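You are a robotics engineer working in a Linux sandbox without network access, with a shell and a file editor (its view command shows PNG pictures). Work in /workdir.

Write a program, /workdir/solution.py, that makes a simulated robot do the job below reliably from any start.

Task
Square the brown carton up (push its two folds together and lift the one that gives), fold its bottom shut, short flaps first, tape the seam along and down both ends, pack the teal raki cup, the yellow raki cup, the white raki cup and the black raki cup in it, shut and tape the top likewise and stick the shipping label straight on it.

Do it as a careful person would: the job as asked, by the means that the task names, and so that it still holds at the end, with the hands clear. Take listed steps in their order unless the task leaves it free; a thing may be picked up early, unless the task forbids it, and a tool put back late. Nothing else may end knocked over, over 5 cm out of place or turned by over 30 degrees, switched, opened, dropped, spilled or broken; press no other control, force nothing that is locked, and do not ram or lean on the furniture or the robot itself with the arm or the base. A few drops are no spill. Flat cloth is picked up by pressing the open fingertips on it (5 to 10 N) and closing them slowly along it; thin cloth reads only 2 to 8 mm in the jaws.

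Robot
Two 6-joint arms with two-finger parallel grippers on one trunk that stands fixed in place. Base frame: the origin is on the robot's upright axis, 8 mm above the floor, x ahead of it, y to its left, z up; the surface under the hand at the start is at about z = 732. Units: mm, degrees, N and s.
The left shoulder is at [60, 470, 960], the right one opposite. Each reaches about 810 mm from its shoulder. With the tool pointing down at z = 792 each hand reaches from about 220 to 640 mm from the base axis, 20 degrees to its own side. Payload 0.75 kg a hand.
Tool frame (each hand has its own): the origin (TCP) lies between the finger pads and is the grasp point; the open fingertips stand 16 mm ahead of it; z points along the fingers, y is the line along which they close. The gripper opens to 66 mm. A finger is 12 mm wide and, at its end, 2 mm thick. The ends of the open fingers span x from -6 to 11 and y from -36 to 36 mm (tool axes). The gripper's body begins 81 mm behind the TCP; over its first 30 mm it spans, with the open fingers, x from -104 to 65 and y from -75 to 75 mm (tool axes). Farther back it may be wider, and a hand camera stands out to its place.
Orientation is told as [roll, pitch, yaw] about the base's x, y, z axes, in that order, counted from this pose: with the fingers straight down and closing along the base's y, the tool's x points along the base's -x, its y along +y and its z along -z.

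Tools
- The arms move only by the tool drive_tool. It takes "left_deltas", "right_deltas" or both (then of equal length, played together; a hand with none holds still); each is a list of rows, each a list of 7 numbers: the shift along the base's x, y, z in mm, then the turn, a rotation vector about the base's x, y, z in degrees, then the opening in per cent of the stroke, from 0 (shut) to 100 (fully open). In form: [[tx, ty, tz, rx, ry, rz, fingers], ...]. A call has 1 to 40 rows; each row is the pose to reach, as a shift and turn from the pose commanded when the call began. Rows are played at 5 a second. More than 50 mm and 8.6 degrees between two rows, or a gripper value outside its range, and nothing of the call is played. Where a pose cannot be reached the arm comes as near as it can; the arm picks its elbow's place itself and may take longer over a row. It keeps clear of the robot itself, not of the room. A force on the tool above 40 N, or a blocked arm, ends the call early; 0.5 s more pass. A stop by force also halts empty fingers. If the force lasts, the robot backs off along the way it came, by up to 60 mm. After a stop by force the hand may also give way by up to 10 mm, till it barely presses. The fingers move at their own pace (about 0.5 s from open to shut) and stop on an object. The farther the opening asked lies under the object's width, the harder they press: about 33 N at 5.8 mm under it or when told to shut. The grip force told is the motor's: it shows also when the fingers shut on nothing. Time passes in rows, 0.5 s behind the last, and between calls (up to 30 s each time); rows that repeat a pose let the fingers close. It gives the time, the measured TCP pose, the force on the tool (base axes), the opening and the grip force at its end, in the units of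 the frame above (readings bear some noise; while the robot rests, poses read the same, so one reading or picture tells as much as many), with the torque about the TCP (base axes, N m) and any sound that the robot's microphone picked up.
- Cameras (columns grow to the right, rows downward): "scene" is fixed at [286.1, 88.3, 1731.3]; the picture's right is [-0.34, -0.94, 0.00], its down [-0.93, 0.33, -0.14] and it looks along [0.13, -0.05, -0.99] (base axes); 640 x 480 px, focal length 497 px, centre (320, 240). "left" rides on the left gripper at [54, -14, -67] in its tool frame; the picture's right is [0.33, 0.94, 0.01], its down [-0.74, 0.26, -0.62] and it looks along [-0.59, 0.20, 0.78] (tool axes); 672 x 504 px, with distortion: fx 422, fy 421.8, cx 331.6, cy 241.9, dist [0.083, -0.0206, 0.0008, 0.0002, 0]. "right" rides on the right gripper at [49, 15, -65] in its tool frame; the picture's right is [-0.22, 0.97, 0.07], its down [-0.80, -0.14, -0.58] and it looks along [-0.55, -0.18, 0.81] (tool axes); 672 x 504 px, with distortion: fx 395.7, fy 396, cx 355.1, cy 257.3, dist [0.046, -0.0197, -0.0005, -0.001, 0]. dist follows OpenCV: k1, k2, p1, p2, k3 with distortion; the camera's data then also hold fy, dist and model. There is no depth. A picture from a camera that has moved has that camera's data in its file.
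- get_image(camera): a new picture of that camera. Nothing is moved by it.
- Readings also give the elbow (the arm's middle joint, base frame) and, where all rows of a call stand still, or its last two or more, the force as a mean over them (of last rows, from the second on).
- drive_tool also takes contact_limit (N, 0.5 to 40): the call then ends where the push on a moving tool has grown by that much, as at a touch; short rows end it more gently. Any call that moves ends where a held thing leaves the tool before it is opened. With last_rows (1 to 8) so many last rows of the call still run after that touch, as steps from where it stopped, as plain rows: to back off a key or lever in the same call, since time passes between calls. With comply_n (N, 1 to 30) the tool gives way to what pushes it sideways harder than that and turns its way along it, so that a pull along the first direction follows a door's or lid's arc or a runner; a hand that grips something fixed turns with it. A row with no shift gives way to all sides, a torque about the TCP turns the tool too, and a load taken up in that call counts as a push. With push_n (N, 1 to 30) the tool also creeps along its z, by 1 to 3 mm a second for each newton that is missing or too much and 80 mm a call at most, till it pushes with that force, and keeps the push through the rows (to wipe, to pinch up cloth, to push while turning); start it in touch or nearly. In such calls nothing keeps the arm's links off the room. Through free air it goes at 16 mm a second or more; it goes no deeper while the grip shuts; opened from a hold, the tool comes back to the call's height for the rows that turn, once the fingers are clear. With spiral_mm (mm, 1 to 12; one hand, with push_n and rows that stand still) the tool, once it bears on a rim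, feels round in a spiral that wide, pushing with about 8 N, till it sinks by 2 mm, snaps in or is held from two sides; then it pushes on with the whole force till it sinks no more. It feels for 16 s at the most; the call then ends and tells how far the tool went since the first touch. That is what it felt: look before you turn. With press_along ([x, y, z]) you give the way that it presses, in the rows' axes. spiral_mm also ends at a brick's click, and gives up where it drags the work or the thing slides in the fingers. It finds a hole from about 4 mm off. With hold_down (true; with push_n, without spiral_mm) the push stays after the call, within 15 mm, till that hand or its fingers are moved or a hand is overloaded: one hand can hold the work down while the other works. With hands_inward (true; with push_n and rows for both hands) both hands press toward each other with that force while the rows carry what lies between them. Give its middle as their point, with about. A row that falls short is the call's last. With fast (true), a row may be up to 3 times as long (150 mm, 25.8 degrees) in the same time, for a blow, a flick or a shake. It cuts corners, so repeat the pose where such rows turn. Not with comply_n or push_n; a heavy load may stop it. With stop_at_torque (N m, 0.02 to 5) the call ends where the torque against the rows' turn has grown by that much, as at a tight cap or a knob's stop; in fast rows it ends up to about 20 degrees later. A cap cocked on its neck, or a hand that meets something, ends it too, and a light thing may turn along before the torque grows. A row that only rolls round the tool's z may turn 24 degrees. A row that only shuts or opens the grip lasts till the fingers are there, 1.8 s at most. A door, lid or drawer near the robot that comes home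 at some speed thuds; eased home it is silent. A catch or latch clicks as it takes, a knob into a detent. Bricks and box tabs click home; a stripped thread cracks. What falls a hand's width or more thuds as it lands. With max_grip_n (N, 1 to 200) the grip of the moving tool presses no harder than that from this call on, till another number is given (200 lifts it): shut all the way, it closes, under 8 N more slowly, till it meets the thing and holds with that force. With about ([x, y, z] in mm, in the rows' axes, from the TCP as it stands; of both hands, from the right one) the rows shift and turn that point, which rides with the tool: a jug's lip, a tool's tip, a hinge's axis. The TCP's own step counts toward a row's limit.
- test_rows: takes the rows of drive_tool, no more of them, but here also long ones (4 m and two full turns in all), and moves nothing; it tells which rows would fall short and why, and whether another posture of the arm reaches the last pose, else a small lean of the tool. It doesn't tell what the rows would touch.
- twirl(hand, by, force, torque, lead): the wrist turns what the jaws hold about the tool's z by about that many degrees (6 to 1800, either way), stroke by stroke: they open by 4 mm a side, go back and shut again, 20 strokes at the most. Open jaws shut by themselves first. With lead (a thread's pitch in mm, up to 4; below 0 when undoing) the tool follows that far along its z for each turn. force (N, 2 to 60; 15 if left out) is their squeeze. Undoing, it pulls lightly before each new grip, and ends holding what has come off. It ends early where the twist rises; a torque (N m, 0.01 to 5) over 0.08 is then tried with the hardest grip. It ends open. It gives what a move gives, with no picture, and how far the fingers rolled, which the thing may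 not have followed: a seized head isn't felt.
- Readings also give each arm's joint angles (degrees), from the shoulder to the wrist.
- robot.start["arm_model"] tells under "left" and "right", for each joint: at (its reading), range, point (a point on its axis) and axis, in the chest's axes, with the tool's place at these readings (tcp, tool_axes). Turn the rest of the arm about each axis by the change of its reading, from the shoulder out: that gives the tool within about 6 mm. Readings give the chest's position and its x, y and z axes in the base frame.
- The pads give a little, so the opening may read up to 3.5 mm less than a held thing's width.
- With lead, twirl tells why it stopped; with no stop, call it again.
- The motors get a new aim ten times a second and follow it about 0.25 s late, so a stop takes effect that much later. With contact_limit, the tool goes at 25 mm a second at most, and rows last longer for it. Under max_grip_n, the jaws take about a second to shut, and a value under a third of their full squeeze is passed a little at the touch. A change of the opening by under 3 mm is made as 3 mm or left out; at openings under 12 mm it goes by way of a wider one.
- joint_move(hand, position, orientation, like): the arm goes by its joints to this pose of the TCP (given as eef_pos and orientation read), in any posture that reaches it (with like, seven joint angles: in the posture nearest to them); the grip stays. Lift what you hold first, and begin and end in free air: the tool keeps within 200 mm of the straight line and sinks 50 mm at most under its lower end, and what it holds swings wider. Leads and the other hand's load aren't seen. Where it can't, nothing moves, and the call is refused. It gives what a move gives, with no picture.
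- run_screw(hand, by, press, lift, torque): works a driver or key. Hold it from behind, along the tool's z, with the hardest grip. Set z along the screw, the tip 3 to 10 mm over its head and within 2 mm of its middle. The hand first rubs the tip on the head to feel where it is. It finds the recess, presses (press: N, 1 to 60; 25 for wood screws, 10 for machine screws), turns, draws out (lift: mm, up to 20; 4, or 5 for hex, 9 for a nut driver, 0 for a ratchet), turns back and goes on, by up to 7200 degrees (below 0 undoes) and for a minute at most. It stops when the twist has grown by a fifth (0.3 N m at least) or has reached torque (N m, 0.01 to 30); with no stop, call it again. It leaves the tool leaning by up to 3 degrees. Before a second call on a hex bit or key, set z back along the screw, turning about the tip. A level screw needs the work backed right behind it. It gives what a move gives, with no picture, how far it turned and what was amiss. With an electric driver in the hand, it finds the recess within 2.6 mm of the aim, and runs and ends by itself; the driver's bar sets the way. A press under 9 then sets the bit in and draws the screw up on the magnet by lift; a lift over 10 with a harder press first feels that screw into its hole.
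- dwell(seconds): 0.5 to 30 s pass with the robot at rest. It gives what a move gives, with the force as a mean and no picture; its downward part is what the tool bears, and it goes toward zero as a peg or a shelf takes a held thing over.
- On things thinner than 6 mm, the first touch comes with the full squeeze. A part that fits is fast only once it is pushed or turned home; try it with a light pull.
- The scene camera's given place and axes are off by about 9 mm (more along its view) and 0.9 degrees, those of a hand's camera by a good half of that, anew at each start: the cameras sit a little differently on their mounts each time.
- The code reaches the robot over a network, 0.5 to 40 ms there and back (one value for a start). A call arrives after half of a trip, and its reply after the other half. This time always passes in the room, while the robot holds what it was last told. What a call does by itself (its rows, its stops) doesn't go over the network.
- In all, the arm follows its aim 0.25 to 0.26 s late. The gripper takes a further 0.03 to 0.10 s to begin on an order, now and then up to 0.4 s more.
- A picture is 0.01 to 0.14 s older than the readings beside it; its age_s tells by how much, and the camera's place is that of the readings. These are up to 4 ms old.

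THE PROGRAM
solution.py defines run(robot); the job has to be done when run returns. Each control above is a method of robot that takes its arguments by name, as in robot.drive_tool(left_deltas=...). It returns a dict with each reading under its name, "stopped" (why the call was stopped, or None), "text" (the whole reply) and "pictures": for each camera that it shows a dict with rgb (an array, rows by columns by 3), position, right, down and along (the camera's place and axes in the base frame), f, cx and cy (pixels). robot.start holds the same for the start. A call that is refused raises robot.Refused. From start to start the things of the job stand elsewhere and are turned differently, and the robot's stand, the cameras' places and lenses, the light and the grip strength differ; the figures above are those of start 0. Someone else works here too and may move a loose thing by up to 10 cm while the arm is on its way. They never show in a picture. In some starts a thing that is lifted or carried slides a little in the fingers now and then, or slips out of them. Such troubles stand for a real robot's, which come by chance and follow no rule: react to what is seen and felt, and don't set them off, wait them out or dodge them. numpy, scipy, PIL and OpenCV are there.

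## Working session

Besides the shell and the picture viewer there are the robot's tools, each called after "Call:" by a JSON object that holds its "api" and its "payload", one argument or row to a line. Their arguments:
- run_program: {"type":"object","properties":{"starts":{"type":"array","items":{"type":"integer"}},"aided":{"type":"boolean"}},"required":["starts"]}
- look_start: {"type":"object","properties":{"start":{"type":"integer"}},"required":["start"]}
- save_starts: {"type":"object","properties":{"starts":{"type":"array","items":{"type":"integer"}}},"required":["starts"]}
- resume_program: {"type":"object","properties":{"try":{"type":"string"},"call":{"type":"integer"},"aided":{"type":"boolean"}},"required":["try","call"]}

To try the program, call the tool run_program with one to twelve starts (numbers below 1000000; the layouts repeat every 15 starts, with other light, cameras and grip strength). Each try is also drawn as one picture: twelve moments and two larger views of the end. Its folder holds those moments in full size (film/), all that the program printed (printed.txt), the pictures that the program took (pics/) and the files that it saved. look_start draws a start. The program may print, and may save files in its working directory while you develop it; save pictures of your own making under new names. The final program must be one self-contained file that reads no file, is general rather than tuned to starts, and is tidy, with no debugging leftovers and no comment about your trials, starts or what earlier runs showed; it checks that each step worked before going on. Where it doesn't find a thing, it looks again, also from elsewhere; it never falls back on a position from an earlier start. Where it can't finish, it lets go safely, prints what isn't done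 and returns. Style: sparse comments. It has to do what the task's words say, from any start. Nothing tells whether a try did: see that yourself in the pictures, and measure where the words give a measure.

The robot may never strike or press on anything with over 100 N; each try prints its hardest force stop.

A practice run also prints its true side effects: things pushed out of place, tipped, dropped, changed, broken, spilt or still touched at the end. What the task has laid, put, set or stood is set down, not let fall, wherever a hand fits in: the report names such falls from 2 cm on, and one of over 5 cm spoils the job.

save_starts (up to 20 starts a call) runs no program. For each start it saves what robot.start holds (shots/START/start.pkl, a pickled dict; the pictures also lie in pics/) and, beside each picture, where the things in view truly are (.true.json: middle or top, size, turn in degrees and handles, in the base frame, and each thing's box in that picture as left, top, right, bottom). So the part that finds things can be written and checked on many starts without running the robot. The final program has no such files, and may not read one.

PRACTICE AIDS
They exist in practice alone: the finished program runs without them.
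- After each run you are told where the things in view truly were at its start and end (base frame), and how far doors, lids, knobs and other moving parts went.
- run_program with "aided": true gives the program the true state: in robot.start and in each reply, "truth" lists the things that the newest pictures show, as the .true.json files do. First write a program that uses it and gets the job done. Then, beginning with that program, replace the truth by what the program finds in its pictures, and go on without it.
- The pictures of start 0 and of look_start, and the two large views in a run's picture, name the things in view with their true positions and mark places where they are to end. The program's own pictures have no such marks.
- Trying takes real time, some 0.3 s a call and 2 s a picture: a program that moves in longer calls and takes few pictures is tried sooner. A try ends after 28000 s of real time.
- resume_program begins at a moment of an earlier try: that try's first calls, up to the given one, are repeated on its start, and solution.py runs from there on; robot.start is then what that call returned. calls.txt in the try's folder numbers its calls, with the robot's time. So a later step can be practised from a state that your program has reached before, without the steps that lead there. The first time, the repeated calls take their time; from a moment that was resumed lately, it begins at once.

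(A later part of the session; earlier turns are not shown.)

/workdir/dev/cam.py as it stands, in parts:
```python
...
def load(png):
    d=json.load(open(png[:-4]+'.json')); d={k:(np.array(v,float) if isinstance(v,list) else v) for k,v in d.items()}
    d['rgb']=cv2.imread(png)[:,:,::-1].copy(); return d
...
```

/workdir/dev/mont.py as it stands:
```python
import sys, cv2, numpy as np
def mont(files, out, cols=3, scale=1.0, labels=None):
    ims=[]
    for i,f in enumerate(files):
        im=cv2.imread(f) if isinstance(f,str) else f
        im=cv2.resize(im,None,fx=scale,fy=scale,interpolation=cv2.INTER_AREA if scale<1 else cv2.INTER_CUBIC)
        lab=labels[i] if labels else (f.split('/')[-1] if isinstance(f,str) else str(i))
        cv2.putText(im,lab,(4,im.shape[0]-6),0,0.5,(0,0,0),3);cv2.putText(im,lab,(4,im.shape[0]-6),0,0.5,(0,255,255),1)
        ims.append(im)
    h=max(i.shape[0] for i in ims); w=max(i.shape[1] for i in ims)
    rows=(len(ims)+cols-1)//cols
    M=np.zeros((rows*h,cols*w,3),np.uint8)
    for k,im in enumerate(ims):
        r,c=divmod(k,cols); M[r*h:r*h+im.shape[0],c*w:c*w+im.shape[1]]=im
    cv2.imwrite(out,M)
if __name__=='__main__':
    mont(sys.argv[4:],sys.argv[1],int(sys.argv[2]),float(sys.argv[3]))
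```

```bash
cd /workdir && cat src/30_camera.py src/40_carton.py dev/hooks.py dev/build.py dev/dry.py dev/last.sh exp/flip.py exp/flip2.py
```

```text
# ----------------------------------------------------------------- cameras

class View:
    """One picture with its lens and the camera's pose (x right, y down, z along)."""

    def __init__(self, picture, arm=None):
        self.rgb = picture["rgb"]
        self.focal = vec(picture["f"], picture.get("fy", picture["f"]))
        self.centre = vec(picture["cx"], picture["cy"])
        self.lens = np.array(picture.get("dist", np.zeros(5)), float)
        self.told = frame(picture["position"], picture["along"], np.array(picture["right"]))
        self.pose = self.told
        self.arm = arm
        if arm:
            self.q, self.width = arm.q, arm.width
            self.mount = inv(arm.told) @ self.told
            self.pose = arm.fk(self.q) @ nudged(self.mount, arm.camera_error)

    def pixels(self, local):
        depth = np.maximum(local[..., 2], 1e-3)
        x, y = np.clip(local[..., 0] / depth, -9, 9), np.clip(local[..., 1] / depth, -9, 9)
        k1, k2, p1, p2, _ = self.lens
        r2 = np.minimum(x * x + y * y, 2)
        k = 1 + k1 * r2 + k2 * r2 * r2
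        bent = np.stack([x * k + 2 * p1 * x * y + p2 * (r2 + 2 * x * x),
                         y * k + 2 * p2 * x * y + p1 * (r2 + 2 * y * y)], -1)
        return bent * self.focal + self.centre

    def project(self, points):
        return self.pixels(at(inv(self.pose), points))

    def bearings(self, pixels):
        K = np.array([[self.focal[0], 0, self.centre[0]], [0, self.focal[1], self.centre[1]], [0, 0, 1]])
        flat = cv2.undistortPoints(np.array(pixels, float).reshape(-1, 1, 2), K, self.lens).reshape(-1, 2)
        return unit(np.c_[flat, np.ones(len(flat))])

    def rays(self, pixels):
        return along(self.pose, self.bearings(pixels))

    def on_level(self, pixels, z):
        rays, eye = self.rays(pixels), origin(self.pose)
        return eye + rays * (z - eye[2]) / rays[:, 2:]

    def sample(self, points, image=None):
        """The picture's values at a grid of points in the room."""
        where = self.project(points).astype(np.float32)
        return cv2.remap(self.rgb if image is None else image, where[..., 0], where[..., 1], cv2.INTER_LINEAR)
# ------------------------------------------------------------------ carton

LENGTH, WIDTH, CARD, FLAP = 190.0, 140.0, 3.5, 70.8
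HALF_HEIGHT = 47.5
FRONT, RIGHT, BACK, LEFT = range(4)
BOTTOM, TOP = -1, 1


class Carton:
    """Its frame lies in the middle: x toward the right wall, y toward the top, z toward the back wall."""

    def __init__(self, pose, shear):
        self.pose = pose
        self.shear = shear
        self.folds = {(end, side): 0.0 for end in (BOTTOM, TOP) for side in range(4)}

    def corner(self, index):
        slant = WIDTH / 2 * vec(cos(self.shear), 0, sin(self.shear))
        return (-1, 1, 1, -1)[index % 4] * LENGTH / 2 * X + (-1, -1, 1, 1)[index % 4] * slant

    def wall(self, side):
        """The frame in the middle of a wall's card: z outward, y toward the bottom."""
        a, b = self.corner(side), self.corner(side + 1)
        return self.pose @ frame((a + b) / 2, np.cross(Y, b - a), b - a) @ shift(0, 0, CARD / 2)

    def flap(self, end, side, fold=None):
        """The frame in the middle of a flap's crease: z outward, y toward its free edge."""
        fold = self.folds[end, side] if fold is None else fold
        crease = 41.7 if side % 2 else 45.7
        return self.wall(side) @ turn(2, 90 + 90 * end) @ shift(0, crease, 0) @ turn(0, -fold)
# dev helpers, appended to the built program in experiments
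import os, sys, json, pickle, time
np.set_printoptions(precision=1,suppress=True,linewidth=220)
MOTION=[]; STATE={}
_take=Motion.take
def _t(m,r): MOTION[:]=[m]; _take(m,r)
Motion.take=_t
class Spy:
    def __init__(s,robot):
        s.r=robot; s.start=robot.start; s.Refused=robot.Refused; s.n=0; s.truth={}; s.last=robot.start; s.note(robot.start); s.f=open('out.txt','w',buffering=1); s.k=0; s.name=None; s.stops=''
    def note(s,r):
        s.fresh={t['name'].replace('brown carton ',''):t for t in r.get('truth',[]) or []}; s.truth.update(s.fresh)
    def dump(s):
        if MOTION: os.makedirs('st',exist_ok=True); pickle.dump(([a.__dict__ for a in MOTION[-1].arms],STATE,s.n),open(f'st/{s.n}.pkl','wb'))
    def log(s,*a): print(f'#{s.n}',*a,file=s.f)
    def __getattr__(s,name):
        fn=getattr(s.r,name)
        def call(**kw):
            s.dump(); s.n+=1; r=fn(**kw); s.note(r)
            if 'clock' in r: s.last=r
            ex=[l for l in r['text'].split('\n') if not l.startswith(('left_','right_','chest','clock','taken','stops so far')) and 'joints allow' not in l]
            if ex and name!='test_rows': s.log('>>',' | '.join(ex)[:230])
            if name=='get_image':
                c=r['pictures'][kw['camera']]; os.makedirs('my',exist_ok=True); nm=f"my/{s.n:03d}_{s.name or ''}{kw['camera'][0]}"; s.name=None
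                cv2.imwrite(nm+'.png',c['rgb'][:,:,::-1])
                d={k:(v.tolist() if isinstance(v,np.ndarray) else v) for k,v in c.items() if k!='rgb'}; d['camera']=kw['camera']
                d['state']={k:v for k,v in s.last.items() if k not in('pictures','text','truth','arm_model')}; d['truth']=s.fresh
                json.dump(d,open(nm+'.json','w'))
            return r
        return call
    def pic(s,cam,name=''):
        s.name=name+'_'; return s.get_image(camera=cam)
    def angles(s):
        g=lambda n:('%4.0f'%s.fresh[n]['now'] if n in s.fresh else '   ?')
        return 'wall'+g('right wall')+g('left wall')+g('back wall')+' bot LRFB'+''.join(g(k+' bottom flap') for k in('left','right','front','back'))+' top'+''.join(g(k+' top flap') for k in('left','right','front','back'))
    def box(s): return truth_box(s.fresh)
def truth_box(F):
    th=F['right wall']['now'] if 'right wall' in F else F['left wall']['now'] if 'left wall' in F else 180-F['back wall']['now'] if 'back wall' in F else 90
    c,n=np.cos(np.radians(th)),np.sin(np.radians(th)); d=np.array([c,0,n]); o=np.array([n,0,-c])*1.75
    A=np.array([-95,0,3.5]);B=np.array([95,0,3.5]); P=[];Q=[]
    M={('right wall','pivot'):B,('back wall','pivot'):B+140*d,('left wall','pivot'):A+140*d,('right wall','centre'):B+70*d+o,('left wall','centre'):A+70*d-o,('back wall','centre'):140*d+[0,0,5.25],('brown carton','centre'):[0,0,1.75]}
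    for e,sg in(('top',1),('bottom',-1)):
        v=np.array([0,sg,0.])
        M[f'front {e} flap','pivot']=45.7*v+[0,0,1.75]; M[f'back {e} flap','pivot']=45.7*v+140*d+[0,0,5.25]
        M[f'left {e} flap','pivot']=41.7*v+A+70*d-o; M[f'right {e} flap','pivot']=41.7*v+B+70*d+o
    for (k,f),p in M.items():
        if k in F: P.append(p);Q.append(F[k][f])
    if len(P)<3: return None,th
    P=np.array(P,float);Q=np.array(Q,float); R=Rotation.align_vectors(Q-Q.mean(0),P-P.mean(0))[0].as_matrix()
    T=np.eye(4);T[:3,:3]=R;T[:3,3]=Q.mean(0)-R@P.mean(0); return T,th
def fmt(T): return 'None' if T is None else f"{T[:3,3].round().astype(int)}{Rotation.from_matrix(T[:3,:3]).as_euler('xyz',degrees=True).round().astype(int)}"
def report(spy,m,tag,*arms):
    s=' '.join(f"{a.name[0].upper()} e{difference(a.target,a.pose)[:3].round().astype(int)} F{a.force.round().astype(int)} w{a.width:.0f}" for a in arms)
    spy.log(tag,spy.angles(),fmt(spy.box()[0]),s)
def usecal(m,s):
    cal=pickle.load(open('/workdir/dev/cal.pkl','rb'))
    for a in m.arms:
        z=cal[s,a.name]; a.offsets=z[:6]; a.base_error=z[6:9]; a.camera_error=z[9:]
        if m.reply['clock']<.1: m.anchor(a)
def loadview(png,s=None):
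    d=json.load(open(png[:-4]+'.json')); d['rgb']=cv2.imread(png)[:,:,::-1].copy(); arm=None
    if d['camera']!='scene':
        st=dict(pickle.load(open('/workdir/shots/7/start.pkl','rb'))); st.update(d['state']); arm=Arm(d['camera'],st)
        if s is None: s=int(png.split('_start')[1].split('/')[0].split('_')[0])
        z=pickle.load(open('/workdir/dev/cal.pkl','rb')).get((s,arm.name),np.zeros(15)); arm.offsets=z[:6]; arm.base_error=z[6:9]; arm.camera_error=z[9:]
    v=View(d,arm); v.truth=d.get('truth'); return v
def rect(v,T,ra,rb,s=3,step=20,gam=1.):
    A,B=np.meshgrid(np.arange(ra[0],ra[1],1/s),np.arange(rb[1],rb[0],-1/s))
    im=v.sample(at(T,np.stack([A,B,0*A],-1)))[:,:,::-1]; im=(255*(im/255.)**gam).astype(np.uint8).copy(); ov=im.copy()
    for x in range(int(np.ceil(ra[0]/step))*step,ra[1],step):
        k=int((x-ra[0])*s); cv2.line(ov,(k,0),(k,9999),(0,255,0)); [cv2.putText(i,str(x),(k+2,12),0,.4,(255,0,0)) for i in(ov,im)]
    for y in range(int(np.ceil(rb[0]/step))*step,rb[1],step):
        k=int((rb[1]-y)*s); cv2.line(ov,(0,k),(9999,k),(0,255,0)); [cv2.putText(i,str(y),(2,k-2),0,.4,(255,0,0)) for i in(ov,im)]
    return cv2.addWeighted(im,.7,ov,.3,0)
def checkpoint(spy,m,name,**extra):
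    os.makedirs('/workdir/dev/ck',exist_ok=True)
    pickle.dump(([a.__dict__ for a in m.arms],extra,spy.n),open(f'/workdir/dev/ck/{name}.pkl','wb')); spy.log('CHECKPOINT',name)
def restore(robot,name,call=None):
    spy=Spy(robot); arms,extra,spy.n=pickle.load(open(f'/workdir/runs/{name}/st/{call}.pkl' if call else f'/workdir/dev/ck/{name}.pkl','rb')); STATE.update(extra)
    m=Motion.__new__(Motion); m.robot=spy; m.arms=[Arm.__new__(Arm) for a in arms]; m.left,m.right=m.arms
    for a,d in zip(m.arms,arms): a.__dict__.update(d)
    m.reply=robot.start
    return spy,m,extra
NAMES=['front','right','back','left']
def true_carton(F):
    T,th=truth_box(F)
    if T is None: return None
    c=Carton(T@shift(70*cos(th),0,3.5+70*sin(th)),th)
    for (e,s) in c.folds:
        k=f"{NAMES[s]} {'top' if e>0 else 'bottom'} flap"
        if k in F: c.folds[e,s]=F[k]['now']
    return c
def aim(point,head,pitch,roll=0,tip=TIP):
    return shift(point)@turn(2,head)@turn(1,90+pitch)@turn(2,roll)@shift(-np.asarray(tip,float))
ROLLER=vec(232,-30,0)
def gunpose(point,head,lean):
    return shift(point)@turn(2,head)@turn(1,lean)@frame(vec(0,0,0),Y,-Z)@shift(-ROLLER)
def gunlog(spy,L,tag):
    g=spy.fresh.get('red tape gun'); s=''
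    if g: s=f"h{at(inv(L.pose),g['handles'][0]).round()} c{at(inv(L.pose),g['centre']).round()}"
    new=[k for k in spy.fresh if not any(w in k for w in('flap','wall','cup','carton','inside','label','gun','leaf','shirt'))]
    spy.log(tag,s,'e',difference(L.target,L.pose).round(),'F',L.force,'w',L.width,fmt(spy.box()[0]),new or '')
_st=pickle.load(open('/workdir/shots/7/start.pkl','rb'))
MOUNT={n:View(_st['pictures'][n],Arm(n,_st)).mount for n in('left','right')}
def lookq(arm,eye,target):
    best=None
    for r in range(0,360,10):
        T=frame(np.array(eye,float),np.subtract(target,eye),vec(.1,.2,1))@turn(2,r)@inv(MOUNT[arm.name])
        for b in (60,-60):
            q=arm.ik(T,vec(0,0,0,0,b*100,0))
            if arm.margin(q)<3: continue
            c=np.abs(q[3:]*[1,0,1]).sum()*.3+np.abs(q-arm.goal).sum()*.2+max(0,800-at(T,[[0,0,16],[60,0,-70],[-110,0,-100],[0,75,-70],[0,-75,-70]])[:,2].min())*50
            if best is None or c<best[0]: best=c,q
    return best[1]
def clasp(P,c,arm,fork,gap=0,spot=(0,0),pitch=35,head=15,sgn=1):
    side=LEFT if (arm.name=='left')==(c.pose[1,0]<0) else RIGHT
    W=P@inv(c.pose)@c.wall(side); n=W[:3,2]
    y=along(P,[0,cos(fork),sin(fork)]); y=unit(y-n*(y@n))*sgn
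    want=along(turn(2,-arm.sign*head),-n*[1,1,0]); want=unit(want)*cos(pitch)-Z*sin(pitch)
    z=unit(want-y*(want@y)); x=np.cross(y,z)
    p=origin(W)+along(P,[0,*spot]); p=p-n*((p-origin(W))@n)
    return frame(p+n*(CARD/2+gap+6*abs(x@n)),z,x)@shift(-TIP)
def both(m,a,b,step=10,pa=None,pb=None,oa=None,ob=None):
    L,R=m.arms; a=[a] if isinstance(a,np.ndarray) else a; b=[b] if isinstance(b,np.ndarray) else b
    n=max(len(m.line(L,a,step))/len(a),len(m.line(R,b,step))/len(b)); n=int(np.ceil(n))
    return m.play({L:m.line(L,a,push=pa,count=n,opening=oa),R:m.line(R,b,push=pb,count=n,opening=ob)})
def rate(arm,poses,verbose=False):
    out=[]
    for b in (1,-1):
        q=q0=arm.ik(poses[0],vec(0,0,0,0,b*1e4,0)); mg=arm.margin(q); bend=abs(q[4])
        for A,B in zip(poses,poses[1:]):
            d=difference(A,B); n=int(max(norm(d[:3]),4*norm(d[3:]))/10)+1
            for k in range(1,n+1):
                q=arm.ik(nudged(A,d*k/n),q); mg=min(mg,arm.margin(q)); bend=min(bend,abs(q[4]))
        out.append((min(mg,bend-8),mg,bend,q0,q))
    if verbose: print([(round(o[1]),round(o[2]),o[3].round(),o[4].round()) for o in out])
    return max(out,key=lambda o:min(o[0],15)-np.abs(o[3]-arm.goal).max()*.01)
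def true_grip(spy,L):
    g=spy.fresh['red tape gun']; h=at(inv(L.pose),g['handles'][0]); c=at(inv(L.pose),g['centre'])
    T=shift(h); T[:3,:3]=Rotation.align_vectors([c-h,np.cross(c-h,-Y)],[[92.7,17.6,0],Z],weights=[np.inf,1])[0].as_matrix(); return inv(T)
def heard(m):
    return ' '.join(l[7:] for l in m.reply['text'].split('\n') if l.startswith('heard:'))
def rollerlog(spy,L,tag):
    c=true_carton(spy.fresh); G=L.pose@inv(true_grip(spy,L)); p=at(inv(c.pose),at(G,ROLLER)); x=along(inv(c.pose),G[:3,0]); e=np.sign(c.pose[2,1]); s=-np.sign(c.pose[0,0]+c.pose[1,0])
    spy.log(tag,f'roller s{-s*p[0]:.1f} h{e*p[1]-47.5:.1f} w{p[2]:.1f} lean{atan2(s*x[0],-e*x[1]):.0f}','e',difference(L.target,L.pose)[:3].round(),'F',L.force.round(),'w',L.width,fmt(c.pose))
import sys,glob
parts=[open(f).read().strip('\n') for f in sorted(glob.glob('/workdir/src/*.py'))]
if len(sys.argv)>1: parts+=[open('/workdir/dev/hooks.py').read()]+[open(f).read() for f in sys.argv[1:]]
open('/workdir/solution.py','w').write('\n\n\n'.join(parts)+'\n')
open('/workdir/dev/lib.py','w').write('\n\n\n'.join([open(f).read() for f in sorted(glob.glob('/workdir/src/*.py'))]+[open('/workdir/dev/hooks.py').read()]))
# dry run of solution.py against a fake robot that follows commands exactly (reach checks only)
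import sys; sys.path.insert(0,'/workdir'); import os,pickle; os.chdir('/tmp')
import solution as S
from solution import *
class Fake:
    Refused=Exception
    def __init__(s): s.start=pickle.load(open('/workdir/shots/7/start.pkl','rb')); s.start.update(stopped=None,text='clock')
    def __getattr__(s,n): return lambda **k:s.start
S.Motion.take=lambda m,r:setattr(m,'reply',r)
_p=S.Motion.play
S.Motion.play=lambda m,*a,**k:(_p(m,*a,**k),[setattr(a,'q',a.goal) for a in m.arms])[0]
S.checkpoint=lambda *a,**k:0; S.report=lambda *a:0
A=sys.argv[1:]
if A: S.true_carton=lambda F:eval(A.pop(0) if len(A)>1 else A[0])
try: S.run(Fake()); print('dry ok')
finally: print(open('out.txt').read())
#!/bin/bash
# usage: last.sh [cols scale]
d=$(ls -d /workdir/runs/*/ | sort | tail -1); echo $d; cat $d/out.txt; grep -A12 Traceback $d/printed.txt | tail -8
python3 /workdir/dev/mont.py /workdir/view/a.png ${1:-4} ${2:-0.6} $d/my/*.png
def run(robot):
    spy,m,e=restore(robot,'049_start7',182); L,R=m.arms; c=true_carton(spy.fresh); zt=749.7
    mid,hm=(405,60),-115; Ps=[]
    for k in np.linspace(0,1,21):
        a=180*np.clip((k-.15)/.7,0,1); xy=[np.interp(k,[0,.15,.85,.95],[p,q,q,r]) for p,q,r in zip(origin(c.pose),mid,(380,0))]
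        yaw=np.interp(k,[0,.15,.85,.95],[heading(c.pose),hm,hm,-90]); z=np.interp(k,[0,.15,.85,.95,1],[99,155,155,85,64])+zt
        Ps.append(shift(*xy,z)@turn(2,yaw)@turn(0,-90+a)@shift(0,-17,0))
    A=lambda P,g=0:clasp(P,c,L,90,g,(17,0),35,15,-1); B=lambda P,g=0:clasp(P,c,R,113,g,(17,0),23,-15,1)
    ra,rb=rate(L,[A(Ps[0],20)]+[A(P) for P in Ps]),rate(R,[B(Ps[0],20)]+[B(P) for P in Ps]); spy.log(ra,rb)
    m.move(L,shift(0,30,100)@L.target); m.move(R,shift(-30,-120,60)@R.target)
    m.play({L:m.sweep(L,L.ik(shift(0,0,100)@A(Ps[0],30),ra[3]),60),R:m.sweep(R,R.ik(shift(0,0,100)@B(Ps[0],30),rb[3]),60)})
    m.play({L:m.sweep(L,ra[3],step=3),R:m.sweep(R,rb[3],step=3)})
    both(m,A(Ps[0]),B(Ps[0]),4); report(spy,m,'touch',L,R)
    for k,P in enumerate(Ps):
        both(m,A(P),B(P),12 if 0<k<20 else 3,P[:3,0]*6,-P[:3,0]*6)
        if k%2==0: report(spy,m,f'k{k}',L,R)
    both(m,A(P,20),B(P,20),4); report(spy,m,'off',L,R); both(m,shift(0,0,150)@A(P,50),shift(0,0,150)@B(P,50),20)
    spy.pic('scene'); spy.dump()
def run(robot):
    spy,m,e=restore(robot,'050_start7',199); L,R=m.arms; c=Carton(shift(423,95,866)@turn(2,-130)@turn(0,-90),92.5); zt=749.7
    mid,hm=(405,60),-115
    def PP(k):
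        a=180*np.clip((k-.15)/.7,0,1); xy=[np.interp(k,[0,.15,.85,.95],[p,q,q,r]) for p,q,r in zip(origin(c.pose),mid,(380,0))]
        yaw=np.interp(k,[0,.15,.85,.95],[heading(c.pose),hm,hm,-90]); z=np.interp(k,[0,.15,.85,.95,1],[99,155,155,85,64])+zt
        return shift(*xy,z)@turn(2,yaw)@turn(0,-90+a)@shift(0,-17,0)
    A=lambda P,g=0:clasp(P,c,L,90,g,(17,0),35,15,-1); B=lambda P,g=0:clasp(P,c,R,113,g,(17,0),23,-15,1)
    for k,y in ((10,-20),(10,-40),(10,-60),(10,-40),(10,-20),(10,0),(12,0),(13,0),(14,0),(15,0),(16,0),(17,0),(18,0),(19,0),(20,0)):
        P=shift(0,y,0)@PP(k/20); both(m,A(P),B(P),12 if k<20 else 3,P[:3,0]*6,-P[:3,0]*6)
        t=true_carton(spy.fresh); spy.log(k,y,*[at(inv(t.pose)@a.pose,[[1.5,31,16],[1.5,-31,16]]).round().ravel() for a in m.arms],L.force,R.force,spy.angles()[-16:])
        if t.pose[2,3]<835 and k<18: break
    if k==20: both(m,A(P,20),B(P,20),4); report(spy,m,'off',L,R); both(m,shift(0,0,150)@A(P,50),shift(0,0,150)@B(P,50),20)
    spy.pic('scene'); spy.dump()
```

```bash
cd /workdir && for f in sq over stand long long2 tape4 tape8 tape9; do echo "=== $f"; cat exp/$f.py; done; cat runs/053_start7/out.txt; ls runs/053_start7 runs/053_start7/film
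```

```text
=== sq
def poke(C,u,w,side,lean,x,g=66):
    z=vec(-side*sin(lean),0,-cos(lean)); up=vec(-side*cos(lean),0,sin(lean))
    return C@frame(vec(u,0,w)+up*g/2,z,x)@shift(-TIP)
def run(robot):
    spy=Spy(robot); m=Motion(spy); usecal(m,7); L,R=m.arms
    G=shift(500,289,779)@turn(2,14)@shift(-92.7,-17.6,0)
    def gun(tag): g=spy.fresh.get('red tape gun'); spy.log(tag,g and [g[k] for k in('yaw','tilt','foot_top_z','handles')],'e',difference(L.target,L.pose),'F',L.force,spy.last['left_moment'],L.width,spy.last['left_gripper_force'])
    T=G@frame([50,0,0],[cos(57),0,-sin(57)],-X)
    m.play({L:m.sweep(L,L.ik(shift(0,0,70)@T),50)}); m.move(L,T,6); gun('down'); m.grip(L,0); gun('grip')
    for h in (20,60):
        m.move(L,shift(0,0,h)@T,4); gun(f'up{h}')
    spy.pic('left')
    m.move(L,shift(20,105,40)@T,8); gun('over'); m.move(L,shift(20,105,3)@T,4); gun('down'); m.grip(L,50); m.move(L,shift(20,105,100)@T); gun('off')
    C=shift(471.7,71,749.7)@turn(2,-90)
    a=poke(C,-100,2,-1,32,-Y,0); b=poke(C,241,10,1,20,-Y)
    up=shift(0,0,90)
    m.play({L:m.sweep(L,L.ik(up@a),0),R:m.sweep(R,R.ik(up@b),66)}); m.move(L,shift(0,0,12)@a); m.move(L,a,3);  a=poke(C,-96,2,-1,32,-Y,0); m.move(L,a,3)
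    m.move(R,shift(0,0,12)@b); m.move(R,b,3)
    arc=lambda t,lean=20:poke(C,95+140*cos(t),6+140*sin(t),1,lean,-Y)
    m.move(R,arc(2),2)
    def both(t,f,n=6,lean=20):
        p=vec(0,f*cos(t*.42),-f*sin(t*.42))
        m.play({L:m.line(L,a,push=-p*[1,1,0],count=n),R:m.line(R,arc(t,lean),push=p,count=n)}); report(spy,m,f't{t} f{f}',L,R)
    both(2,6); f=6
    while f<14 and spy.box()[1]<3: f+=2; both(7,f)
    both(14,f); both(22,8); both(30,6,lean=25);both(42,4,lean=30); a=poke(C,-96,2,-1,44,-Y,0); both(56,3,lean=35); both(72,3,lean=35)
    def top(t,h=0,lean=35,tilt=0): return C@shift(95+140*cos(t),0,4+h+140*sin(t))@turn(0,tilt)@poke(np.eye(4),0,0,1,lean,-Y)
    for t in (80,88,95):
        m.play({R:m.line(R,top(t,tilt=10),push=[0,3,-6],count=5),L:m.line(L,shift(0,0,t-75)@a,push=[0,-2,0],count=5)});report(spy,m,f'press{t}',L,R)
    m.move(L,shift(0,20,20)@a,4);m.move(L,shift(0,170,160)@a); report(spy,m,'Lout',R)
    checkpoint(spy,m,'sq95',C=C)
    for t in np.arange(105,146,10):
        m.move(R,top(t,tilt=20,lean=40),4,push=[0,1,-6]); report(spy,m,f'on{t}',R)
    spy.pic('right')
    for t in np.arange(137,80,-8):
        m.move(R,top(t,2,tilt=20,lean=40),4); report(spy,m,f'back{t}',R)
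    m.move(R,top(t,30,tilt=20,lean=40),2); report(spy,m,'free',R)
    checkpoint(spy,m,'sq',C=C)
    m.take(spy.dwell(seconds=30)); report(spy,m,'dwell')
=== over
def poke(C,u,w,side,lean,x,g=66):
    z=vec(-side*sin(lean),0,-cos(lean)); up=vec(-side*cos(lean),0,sin(lean))
    return C@frame(vec(u,0,w)+up*g/2,z,x)@shift(-TIP)
def run(robot):
    spy,m,e=restore(robot,'sq95'); L,R=m.arms; C=e['C']
    def top(t,h=0,lean=35,tilt=0): return C@shift(95+140*cos(t),0,4+h+140*sin(t))@turn(0,tilt)@poke(np.eye(4),0,0,1,lean,-Y)
    for hold,cycles in ((0,4),(25,1),(25,1)):
        for k in range(cycles):
            m.move(R,[top(t,tilt=20,lean=40) for t in np.arange(105,146,10)],6,push=[0,1,-6]); report(spy,m,f'on',R)
            if hold: m.take(spy.dwell(seconds=hold)); report(spy,m,f'held',R)
            m.move(R,[top(t,tilt=20,lean=40) for t in np.arange(135,94,-10)],6,push=[0,0,-4]); report(spy,m,f'mid',R)
        m.move(R,[top(t,2,tilt=20,lean=40) for t in (90,84)]+[top(82,25,tilt=20,lean=40)],4); report(spy,m,'free',R)
        C,t=spy.box()
        m.move(R,top(t,0,tilt=20,lean=40),4); m.move(R,top(t,0,tilt=20,lean=40),4,push=[0,0,-8]);m.move(R,top(98,0,tilt=20,lean=40),4,push=[0,1,-8]); report(spy,m,'again',R)
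=== stand
def run(robot):
    spy,m,e=restore(robot,'035_start7',40); L,R=m.arms; c=true_carton(spy.fresh); zt=749.7
    m.move(R,shift(0,-100,40)@R.target)
    def H(P,pitch,back=0):
        out=[]
        for a,side in ((L,LEFT),(R,RIGHT)):
            F=P@inv(c.pose)@c.flap(BOTTOM,side); n=F[:3,2]; want=vec(cos(pitch),0,-sin(pitch)); z=unit(want-n*(want@n)); y=n*np.sign(n[1])
            out.append(frame(at(F,[0,52,0]),z,np.cross(y,z))@shift(0,0,-back))
        return out
    m.play({a:m.sweep(a,a.ik(shift(0,0,80)@T),40) for a,T in zip(m.arms,H(c.pose,20,70))})
    both(m,*H(c.pose,20,45)); both(m,*H(c.pose,20),6); spy.log(L.q,R.q)
    m.play({a:[(a.goal,0,a.push)]*3 for a in m.arms},max_grip_n=1.5); report(spy,m,'pinch',L,R)
    goal=vec(390,45,zt+116.4)
    def P(a,h): 
        T=c.pose@turn(0,-a); T[:3,3]+=(goal-T[:3,3])*a/90; T[2,3]=zt+116.4*sin(a)+73*cos(a)+h; return T
    for a,h in ((15,3),(30,5),(45,5),(60,10),(75,15),(90,20),(90,10),(90,0)):
        both(m,*H(P(a,h),20+a*.83),8 if h>10 or a<90 else 3)
    m.play({a:[(a.goal,30,a.push)]*3 for a in m.arms},max_grip_n=200); report(spy,m,'open',L,R)
    both(m,*H(P(90,0),88,50),8); report(spy,m,'off')
    c=true_carton(spy.fresh)
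    def S(f,r=55,gap=0):
        out=[]
        for a,side in ((L,LEFT),(R,RIGHT)):
            F=c.flap(BOTTOM,side,f); n=c.wall(side)[:3,2]; lean=np.interp(f,[0,90,135],[55,35,30]); z=unit(-n*sin(lean)-Z*cos(lean))
            out.append(frame(at(F,[0,r,4+gap]),z,n)@shift(-TIP))
        return out
    m.play({a:m.sweep(a,a.ik(T,a.goal),60) for a,T in zip(m.arms,S(0,100,30))}); both(m,*S(0,55,15)); spy.log(L.q,R.q)
    def go(fs,tag,force=3,each=True):
        for f in fs:
            both(m,*S(f),5,*[-c.flap(BOTTOM,s,f)[:3,2]*force*min(1,f/40) for s in(LEFT,RIGHT)])
            if each or f==fs[-1]: report(spy,m,f'{tag}{f}',L,R)
    go([15,30,45,60,75,90,102],'f',3,False); go([80,55],'back',0,False); go([80,102],'f',3,False); go([80,55],'back',0,False)
    both(m,*S(50,55,15)); report(spy,m,'free'); spy.log('SHORT DONE'); c=true_carton(spy.fresh)
    # right holds its flap, left takes over both
    up=shift(0,0,60); u=c.pose[:3,0]; w=c.pose[:3,2]
    def hold(f,r,lean,gap=0): return frame(at(c.flap(BOTTOM,RIGHT,f),[0,r,5+gap]),-u*sin(lean)-Z*cos(lean),u)@shift(-TIP)
    def span(f,gap=0): return frame(at(c.flap(BOTTOM,LEFT,f),[0,62.5,2+gap])+34*u-5*w,-Z,w)@shift(-TIP)
    m.move(L,up@L.target); m.play({L:m.sweep(L,L.ik(shift(-40*u)@span(56,30),L.goal),66)}); spy.log(L.q)
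    m.move(R,hold(56,40,60,8)); m.move(R,[hold(f,40,60) for f in (56,70,85,96)],4,push=[0,0,-4]); report(spy,m,'Rhold',R)
    m.move(L,span(56,8),8); m.move(L,[span(f) for f in (56,70,85,100)],4,push=[0,0,-2]);m.move(L,span(100),4,push=[0,0,-8]); report(spy,m,'span',L); spy.pic('left','span')
    m.move(R,shift(60*u+40*Z)@R.target,10); report(spy,m,'Roff',L); spy.log('SPAN DONE')
    def long(side,f,s,gap=0,r=58):
        F=c.flap(BOTTOM,side,f); n=c.wall(side)[:3,2]; lean=np.interp(f,[0,90],[50,30] if side==FRONT else [25,10])
        z=unit(-n*sin(lean)-Z*cos(lean)-u*np.sign(s)*.6)
        return frame(at(F,[0,r,5+gap])+u*s,z,-Z)@shift(-TIP)
    m.move(R,shift(-110*w+20*Z)@R.target,opening=0); m.play({R:m.sweep(R,R.ik(shift(40*u)@long(FRONT,0,65,40),vec(0,0,0,0,40,0)))}); spy.log(R.q); m.move(R,long(FRONT,0,65,8))
    for f in (10,20,30,38):
        p=-c.flap(BOTTOM,FRONT,f)[:3,2]*4*min(1,f/30)
        both(m,span(100),long(FRONT,f,65),4,vec(-p[0],-p[1],-8),p); report(spy,m,f'long{f}',L,R)
    spy.pic('right','long')
    m.move(L,shift(0,0,90)@span(100),6); report(spy,m,'Lout',L,R);m.move(L,shift(-80*u+50*Z)@L.target)
    for f in (55,70,90):
        m.move(R,long(FRONT,f,65),4,push=[0,0,-5]); report(spy,m,f'long{f}',R)
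    spy.pic('scene'); spy.dump()
=== long
def run(robot):
    spy,m,e=restore(robot,'038_start7',93); L,R=m.arms; c=true_carton(spy.fresh); zt=749.7
    def long(side,f,s,back=0,r=52):
        u=c.pose[:3,0]; F=c.flap(BOTTOM,side,f); z=-F[:3,1]*cos(55)-u*np.sign(s)*sin(55)
        return frame(at(F,[0,r,0])+u*s,z,-F[:3,1])@shift(0,0,-back)
    u=c.pose[:3,0]
    m.move(L,shift(0,130,30)@L.target)
    m.play({L:m.sweep(L,L.ik(long(BACK,0,-78,120),vec(0,0,0,0,-1e4,0)),24)}); m.move(L,long(BACK,0,-78),8); m.grip(L,0); report(spy,m,'pinch',L,R)
    for f in (20,40,55,66):
        m.move(L,long(BACK,f,-78),6,push=np.r_[0,0,-2,u*150*min(1,f/30)]); report(spy,m,f'long{f}',L,R); spy.log(L.q)
    both(m,long(BACK,42,-78),long(FRONT,42,75)); P=c.pose.copy()
    for k in range(5):
        c.pose=nudged(P,np.r_[0,20*k/4,5,0,0,-48*k/4]); both(m,long(BACK,42,-78),long(FRONT,42,75))
    c.pose[2,3]-=5; both(m,long(BACK,42,-78),long(FRONT,42,75),3); report(spy,m,'turned',L,R); spy.log(L.q,R.q)
    m.play({a:[(a.goal,20,a.push)]*3 for a in m.arms}); both(m,long(BACK,42,-78,70),long(FRONT,42,75,70)); report(spy,m,'free')
    both(m,shift(-40,90,80)@L.target,shift(0,0,60)@R.target)
    c=true_carton(spy.fresh); u=c.pose[:3,0]; w=c.pose[:3,2]; top=origin(c.pose)+47.5*Z; hd=heading(c.pose)+180
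    G=lambda h:aim(top+Z*(h+3),hd,55)
    m.play({R:m.sweep(R,R.ik(G(100)),66)}); m.move(R,G(65))
    for k in range(2):
        m.move(R,G(0),5,push=[0,0,-6]); report(spy,m,'press',R); m.move(R,G(55),8); report(spy,m,'up',R)
    c=true_carton(spy.fresh); u=c.pose[:3,0]; top=origin(c.pose)+47.5*Z; hd=heading(c.pose)+180
    G=lambda h:aim(top-u*40+Z*(h+5),hd+48,35)
    m.move(R,G(60)); spy.log(R.q); m.move(R,G(0),5,push=[0,0,-8]); report(spy,m,'hold',R); spy.log(R.q); spy.pic('right'); spy.pic('scene'); spy.dump()
=== long2
def run(robot):
    spy,m,e=restore(robot,'039_start7',108); L,R=m.arms; c=true_carton(spy.fresh); zt=749.7
    def long(side,f,s,back=0,r=52):
        u=c.pose[:3,0]; F=c.flap(BOTTOM,side,f); z=-F[:3,1]*cos(55)-u*np.sign(s)*sin(55)
        return frame(at(F,[0,r,0])+u*s,z,-F[:3,1])@shift(0,0,-back)
    u=c.pose[:3,0]; w=c.pose[:3,2]
    m.grip(R,20); m.move(R,long(FRONT,42,75,70)); report(spy,m,'Roff',L)
    for f in (50,58,66):
        m.move(L,long(BACK,f,-78),6,push=np.r_[0,0,-2,u*150]); report(spy,m,f'long{f}',L); spy.log(L.q)
    m.move(L,long(BACK,50,-78),6)
    top=origin(c.pose)+47.5*Z; hd=heading(c.pose)+180
    G=lambda h,s=40,o=0,p=55,d=0:aim(top+u*s+Z*(h+3)+w*d,hd+o,p)
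    m.move(R,shift(0,0,50)@R.target)
    m.play({R:m.sweep(R,R.ik(G(90,d=-6)),66)}); m.move(R,G(60,d=-6)); spy.pic('right','above')
    m.move(R,G(36,d=-4),5,push=[0,0,-4]); report(spy,m,'land',R);spy.pic('right','land')
    m.grip(L,20); m.move(L,long(BACK,52,-78,70)); report(spy,m,'Loff',R)
    m.move(R,G(0),5,push=[0,0,-10]); report(spy,m,'press',R); spy.pic('right','press')
    m.move(L,shift(-40,90,80)@L.target)
    m.move(R,G(0,-30,40,38),5,push=[0,0,-10]); report(spy,m,'slide',R); spy.pic('right','slide'); spy.log(R.q)
    spy.pic('scene'); spy.dump()
=== tape4
def run(robot):
    spy,m,e=restore(robot,'040_start7',128); L,R=m.arms; c=true_carton(spy.fresh); zt=749.7
    G=shift(521,393,779)@turn(2,14)@shift(-92.7,-17.6,0)
    T=G@frame([50,0,0],[cos(57),0,-sin(57)],X)
    m.move(L,shift(0,0,60)@L.target)
    m.play({L:m.sweep(L,L.ik(shift(0,0,200)@T),50)}); m.move(L,shift(0,0,50)@T); m.move(L,T,6); m.grip(L,0,max_grip_n=200); gunlog(spy,L,'grip')
    L.load=(5,vec(40,-15,55)); m.move(L,shift(0,0,60)@T,4); m.move(L,shift(0,0,350)@T,15)
    grip=frame([47,0,0],[cos(32.5),0,-sin(32.5)],X)
    top=origin(c.pose)+47.5*Z; hd=heading(c.pose)+180; d=-c.pose[:3,0]; STATE.update(top=top,hd=hd,d=d)
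    P=lambda s,z,lean:gunpose(top+s*d+Z*z,hd,lean)@grip
    q=L.ik(P(200,80,20),vec(0,0,0,0,50,0)); spy.log(L.q,q)
    m.play({L:m.sweep(L,q,step=5)}); m.move(L,P(62,40,30),12); gunlog(spy,L,'over'); spy.log('OVER'); spy.pic('right','over')
    m.move(L,P(62,13,30),3); gunlog(spy,L,'touch')
    m.move(L,P(62,13,30),3,push=[0,0,-10]); gunlog(spy,L,'press'); spy.pic('right','press')
    m.move(L,P(98,13,40),3,push=[0,0,-8]); gunlog(spy,L,'end'); spy.pic('right','end')
    m.move(L,P(130,30,40),3); gunlog(spy,L,'off'); spy.pic('right','off'); spy.dump()
=== tape8
def run(robot):
    spy,m,e=restore(robot,'045_start7',139); L,R=m.arms; top,hd,d=e['top'],e['hd'],e['d']; l=np.cross(Z,d)
    P=lambda s,z,lean,o=0:gunpose(top+s*d+Z*z+o*l,hd,lean)@grip
    def wr(F,s,z,lean): return np.r_[F,np.cross(top+s*d+Z*z-origin(P(s,z,lean)),F)]
    def go(s,z,lean,fd,fz,step=3): m.move(L,P(s,z,lean),step,push=wr(d*fd+Z*fz,s,z,lean)); rollerlog(spy,L,f's{s} z{z}')
    grip=true_grip(spy,L); m.move(R,R.target,push=-2*d-18*Z); L.load=(4,vec(40,-15,55))
    go(-120,-45,-33,0,0); go(-111,-45,-33,4.5,0)
    for z in range(-42,-20,3):
        go(-111,z,-33,4.5,0)
        if heard(m): break
    go(-111,-15,-31,3,3); go(-111,8,-28,3,3); go(-108,26,-24,2,2); go(-85,26,-22,3,1); go(-85,14,-20,1,-3); go(-85,14,-20,0,-12)
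    report(spy,m,'top',R)
    m.move(R,shift(25*Z+10*d)@R.target,5); report(spy,m,'Rup',R)
    m.move(R,shift(-70*l+20*Z)@R.target,15); report(spy,m,'Roff',R)
    m.move(R,aim(top-62*l-10*d+Z*30,hd+45,35),15,opening=0);m.move(R,aim(top-62*l-10*d+Z*4,hd+45,35),5,push=[0,0,-18]); report(spy,m,'Rside',R); spy.log(R.q)
    for s,a in ((-70,-5),(-30,10),(0,20),(50,30),(92,45)):
        go(s,14,a,3,-8,5)
    go(110,16,58,3,0); go(119,0,66,1,-3); go(112,-12,66,-4,-3); go(112,-30,66,-4,-3); go(112,-50,66,-4,-3)
    for a in (60,54,48,42,36,30):
        go(114,-52,a,-1,-3)
        if 'snap' in heard(m): break
    go(150,-40,50,0,0); go(170,60,30,0,0,10)
    m.move(R,shift(0,0,70)@R.target,5,opening=66); report(spy,m,'Roff')
    m.play({R:m.sweep(R,lookq(R,top-190*d+90*Z,top-60*d))}); spy.pic('right','look'); report(spy,m,'look'); spy.pic('scene')
    spy.dump()
=== tape9
def run(robot):
    spy,m,e=restore(robot,'048_start7',164); L,R=m.arms; top,hd,d=e['top'],e['hd'],e['d']; l=np.cross(Z,d)
    P=lambda s,z,lean,o=0:gunpose(top+s*d+Z*z+o*l,hd,lean)@grip
    def wr(F,s,z,lean): return np.r_[F,np.cross(top+s*d+Z*z-origin(P(s,z,lean)),F)]
    def go(s,z,lean,fd,fz,step=3): m.move(L,P(s,z,lean),step,push=wr(d*fd+Z*fz,s,z,lean)); rollerlog(spy,L,f's{s} z{z}')
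    grip=true_grip(spy,L)
    for a in (62,56,50,45,40,35,30,25,20):
        go(112,-46,a,-3,0)
        if 'snap' in heard(m): break
    for s in (130,150,170,190): go(s,-40,50,0,0)
    go(170,60,30,0,0,10)
    m.move(R,shift(0,0,70)@R.target,5,opening=66); report(spy,m,'Roff')
    G=shift(521,393,779)@turn(2,14)@shift(-92.7,-17.6,0)
    T=G@frame([50,0,0],[cos(57),0,-sin(57)],X)
    m.play({L:m.sweep(L,L.ik(shift(0,0,330)@T),step=5)}); m.move(L,shift(0,0,80)@G@grip,15); m.move(L,shift(0,0,2)@G@grip,4); gunlog(spy,L,'down'); L.load=None; m.grip(L,50); m.move(L,shift(0,0,200)@L.target); gunlog(spy,L,'off')
    m.play({L:m.sweep(L,lookq(L,top+230*d+60*Z,top+90*d-20*Z),66)}); spy.pic('left','look'); report(spy,m,'look')
    spy.dump()
#200 10 -20 [ -99.   18.  -29. -102.   17.   33.] [ 99.   8.  27. 102.  33. -29.] [1.3 9.5 1.5] [-1.4 -6.6 -2.1]   -0   0   1   0
#201 10 -40 [-100.   18.  -29. -102.   18.   33.] [ 99.   8.  27. 102.  33. -29.] [1.4 9.  0.9] [-1.9 -7.3 -2.5]   -0   0   1   0
#202 10 -60 [ -99.   17.  -29. -102.   17.   33.] [ 99.   8.  27. 102.  33. -30.] [1.7 9.7 0.5] [-1.5 -6.2 -2.6]   -0   0   1   ?
#203 10 -40 [-100.   18.  -29. -103.   18.   33.] [ 99.   8.  27. 102.  33. -30.] [ 4.7  7.5 -2.1] [ -4.9 -10.5   0.1]   -0   0   1   0
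#204 10 -20 [-100.   18.  -29. -103.   18.   33.] [ 99.   8.  27. 102.  33. -30.] [ 6.2  7.2 -2.7] [-5.4 -9.3  0.9]   -0   0   1   0
#205 10 0 [ -99.   18.  -29. -103.   18.   33.] [ 99.   8.  28. 102.  33. -29.] [ 6.1  8.3 -2.1] [ -5.8 -10.7   0.7]   -0   0   1   ?
#206 12 0 [ -98.   17.  -29. -101.   17.   33.] [ 99.   7.  33. 102.  32. -24.] [1.7 8.9 0. ] [-1.7 -6.8 -1.3]   -0   0   1   0
#207 13 0 [ -98.   17.  -29. -102.   18.   33.] [ 99.   7.  33. 102.  31. -24.] [ 2.7  8.3 -0.7] [-1.3 -5.3 -0.3]   -0   0   1   0
#208 14 0 [ -99.   18.  -28. -102.   18.   33.] [ 99.   9.  34. 102.  33. -23.] [ 3.6  6.9 -1.8] [-1.3 -4.6 -1.7]   -0   0   1   0
#209 15 0 [-91.  95. -16. -99. 122.  39.] [ 80. 112.  49.  84. 109. -13.] [ 5.4  0.6 -0.4] [ 0.4 -0.7 -0.5]    9  13   0   0
runs/053_start7:
calls.txt
film
film.png
my
out.txt
pics
printed.txt
solution.py
st

runs/053_start7/film:
00_452s.png
01_452s.png
02_452s.png
03_468s.png
04_468s.png
05_468s.png
06_468s.png
07_468s.png
08_468s.png
09_468s.png
10_468s.png
11_468s.png
```

View /workdir/start0/pics/000_scene.png

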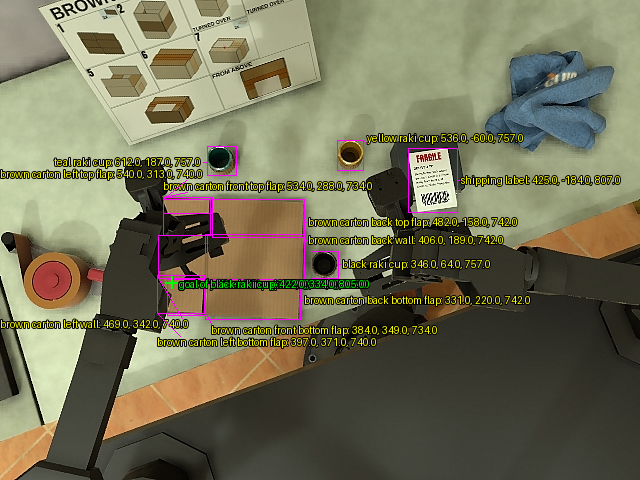

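```bash
cd /workdir && sed -i 's/for k,y in ((10,-20).*/for k,y in ((10,0),(12,0),(13,0),(14,0),(14.3,0),(14.6,0),(15,0),(16,0),(17,0),(18,0),(19,0),(20,0)):/; s/P\[:3,0\]\*6,-P\[:3,0\]\*6/P[:3,0]*10,-P[:3,0]*10/' exp/flip2.py && python3 dev/build.py exp/flip2.py && python3 dev/dry.py "Carton(shift(400,60,900),90)" | tail -3
```

```text
#210 19 0 [ 11.  41. -65. -51.  43. -65.] [ -49. -159.  -77.    8. -161.  -53.] [1.2 9.3 0.9] [-4.6 -8.6 -2.5]    ?   ?   ?   ?
#211 20 0 [ 11.  41. -86. -51.  43. -86.] [ -49. -159.  -98.    8. -161.  -74.] [1.2 9.3 0.9] [-4.6 -8.6 -2.5]    ?   ?   ?   ?
```

Call:
{"api": "resume_program", "payload": {
  "try": "050_start7",
  "call": 199,
  "aided": true
}}

```text
start 7: the program ran to its end; ended at 462 s after 6 calls; force stops 0; side effects: pk carton left is still touched; pk carton left top is still touched; pk carton right top is still touched; picture: runs/054_start7/film.png
truly, at the start (base frame, mm): brown carton middle [472.0, 71.0, 751.0], turned -90.0 degrees; teal raki cup middle [374.0, -305.0, 774.0], turned -58.0 degrees; brown carton inside top [432.0, 71.0, 823.0], turned -90.0 degrees; yellow raki cup middle [446.0, -394.0, 774.0], turned 70.0 degrees; white raki cup middle [393.0, -216.0, 774.0], turned 126.0 degrees; black raki cup middle [278.0, -176.0, 774.0], turned 14.0 degrees; shipping label middle [570.0, -307.0, 825.0], turned -116.0 degrees; brown carton left bottom flap middle [394.0, 96.0, 758.0], turned to 0.0 degrees (shut 90.0, open 0.0); brown carton front bottom flap middle [390.0, 70.0, 751.0], turned to 0.0 degrees (shut 90.0, open 0.0); brown carton back bottom flap middle [391.0, -69.0, 760.0], turned to 0.0 degrees (shut 90.0, open 0.0); brown carton left wall middle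 [472.0, 96.0, 758.0], turned to 2.0 degrees (shut 90.0, open 0.0); brown carton back wall middle [473.0, -69.0, 760.0], turned to 178.0 degrees (shut 90.0, open 0.0); label feeder middle [594.0, -319.0, 787.0], turned -116.0 degrees; brown carton right wall middle [473.0, -94.0, 754.0], turned to 2.0 degrees (shut 90.0, open 0.0); brown carton left top flap middle [549.0, 97.0, 758.0], turned to 0.0 degrees (shut 90.0, open 0.0); brown carton front top flap middle [553.0, 71.0, 751.0], turned to 0.0 degrees (shut 90.0, open 0.0)
truly, at the end (base frame, mm): brown carton middle [471.0, 2.0, 810.0], turned -115.0 degrees; teal raki cup middle [374.0, -305.0, 774.0], turned -58.0 degrees; brown carton inside top [400.0, 38.0, 790.0], turned -115.0 degrees; yellow raki cup middle [446.0, -394.0, 774.0], turned 70.0 degrees; white raki cup middle [393.0, -216.0, 774.0], turned 126.0 degrees; black raki cup middle [278.0, -176.0, 774.0], turned 14.0 degrees; shipping label middle [570.0, -307.0, 825.0], turned -116.0 degrees; brown carton left top flap middle [460.0, 99.0, 917.0], turned to 0.1 degrees (shut 90.0, open 0.0); brown carton right top flap middle [390.0, -51.0, 881.0], turned to 42.8 degrees (shut 90.0, open 0.0); brown carton left wall middle [448.0, 118.0, 843.0], turned to 92.5 degrees (shut 90.0, open 0.0); brown carton back top flap middle [358.0, 40.0, 924.0], turned to 0.7 degrees (shut 90.0, open 0.0); brown carton right wall middle [368.0, -56.0, 812.0], turned to 92.5 degrees (shut 90.0, open 0.0); brown carton left bottom flap middle [425.0, 97.0, 798.0], turned to 89.9 degrees (shut 90.0, open 0.0); brown carton back wall middle [345.0, 60.0, 846.0], turned to 87.5 degrees (shut 90.0, open 0.0); brown carton front top flap middle [484.0, -18.0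, 888.0], turned to 0.5 degrees (shut 90.0, open 0.0); brown carton right bottom flap middle [377.0, -14.0, 778.0], turned to 89.9 degrees (shut 90.0, open 0.0)
truly, parts that move: brown carton left bottom flap turns from 90 (shut) to 0 (open) degrees: 0 at the start, 0 to 89.9 on the way, 89.9 at the end; brown carton front bottom flap turns from 90 (shut) to 0 (open) degrees: 0 at the start, 0 to 90.2 on the way, 90.2 at the end; brown carton back bottom flap turns from 90 (shut) to 0 (open) degrees: 0 at the start, 0 to 90.2 on the way, 90.2 at the end; brown carton left wall turns from 90 (shut) to 0 (open) degrees: 2 at the start, 2 to 92.5 on the way, 92.5 at the end; brown carton back wall turns from 90 (shut) to 0 (open) degrees: 178 at the start, 87.5 to 178 on the way, 87.5 at the end; brown carton right wall turns from 90 (shut) to 0 (open) degrees: 2 at the start, 2 to 92.5 on the way, 92.5 at the end; brown carton left top flap turns from 90 (shut) to 0 (open) degrees: 0 at the start, 0 to 0.1 on the way, 0.1 at the end; brown carton front top flap turns from 90 (shut) to 0 (open) degrees: 0 at the start, 0 to 0.7 on the way, 0.5 at the end
```

```bash
cd /workdir && dev/last.sh
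```

```text
/workdir/runs/054_start7/
#200 10 0 [ -99.   18.  -29. -102.   18.   33.] [ 99.   8.  27. 101.  33. -29.] [ 4.2 13.4  1.3] [ -5.6 -13.9  -3.5]   -0   0   1   ?
#201 12 0 [ -98.   17.  -29. -101.   17.   33.] [ 99.   4.  32. 102.  28. -25.] [ 3.3 13.  -0.3] [ -4.3 -10.5  -1.4]   -0   0   1   0
#202 13 0 [ -98.   18.  -29. -101.   18.   33.] [ 99.   5.  35. 102.  30. -22.] [ 3.3 12.7  0. ] [ -4.6 -11.   -0.3]   -0   0   1   0
#203 14 0 [ -99.   18.  -29. -102.   18.   33.] [ 99.   6.  35. 101.  30. -22.] [ 5.8 12.4 -2. ] [-4.1 -9.3 -1.9]   -0   0   1   0
#204 14.3 0 [-100.   39.    9. -112.   60.   67.] [58. 80. 74. 62. 83. 13.] [ 4.6  4.  -2.2] [ 0.1 -3.4 -1.1]    0  43   0   1
```

```bash
cd /workdir
python3 - <<'E'
import json,glob,cv2,numpy as np
tiles=[]
for s in range(15):
    for f in sorted(glob.glob(f'shots/{s}/pics/*.true.json')):
        T=json.load(open(f)); T=T if isinstance(T,list) else T.get('things',T)
        im=cv2.imread(f.replace('.true.json','.png'))
        for t in T:
            if 'cup' in t['name'] and 'goal' not in t['name']:
                if s==7 and 'scene' in f: print(t)
                l,tp,r,b=t['box']
                if 'scene' not in f and r-l>55 and b-tp>55 and l>2 and r<670 and tp>2 and b<502:
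                    tiles.append((t['name'],cv2.resize(im[max(tp-8,0):b+8,max(l-8,0):r+8],(200,200),interpolation=cv2.INTER_CUBIC)))
tiles.sort(key=lambda t:t[0]); print(len(tiles)); tiles=[t[1] for t in tiles]
while len(tiles)%6: tiles.append(0*tiles[0])
cv2.imwrite('view/a.png',np.vstack([np.hstack(tiles[i:i+6]) for i in range(0,len(tiles),6)]))
E
```

```text
Traceback (most recent call last):
  File "<stdin>", line 10, in <module>
KeyError: 'box'
```

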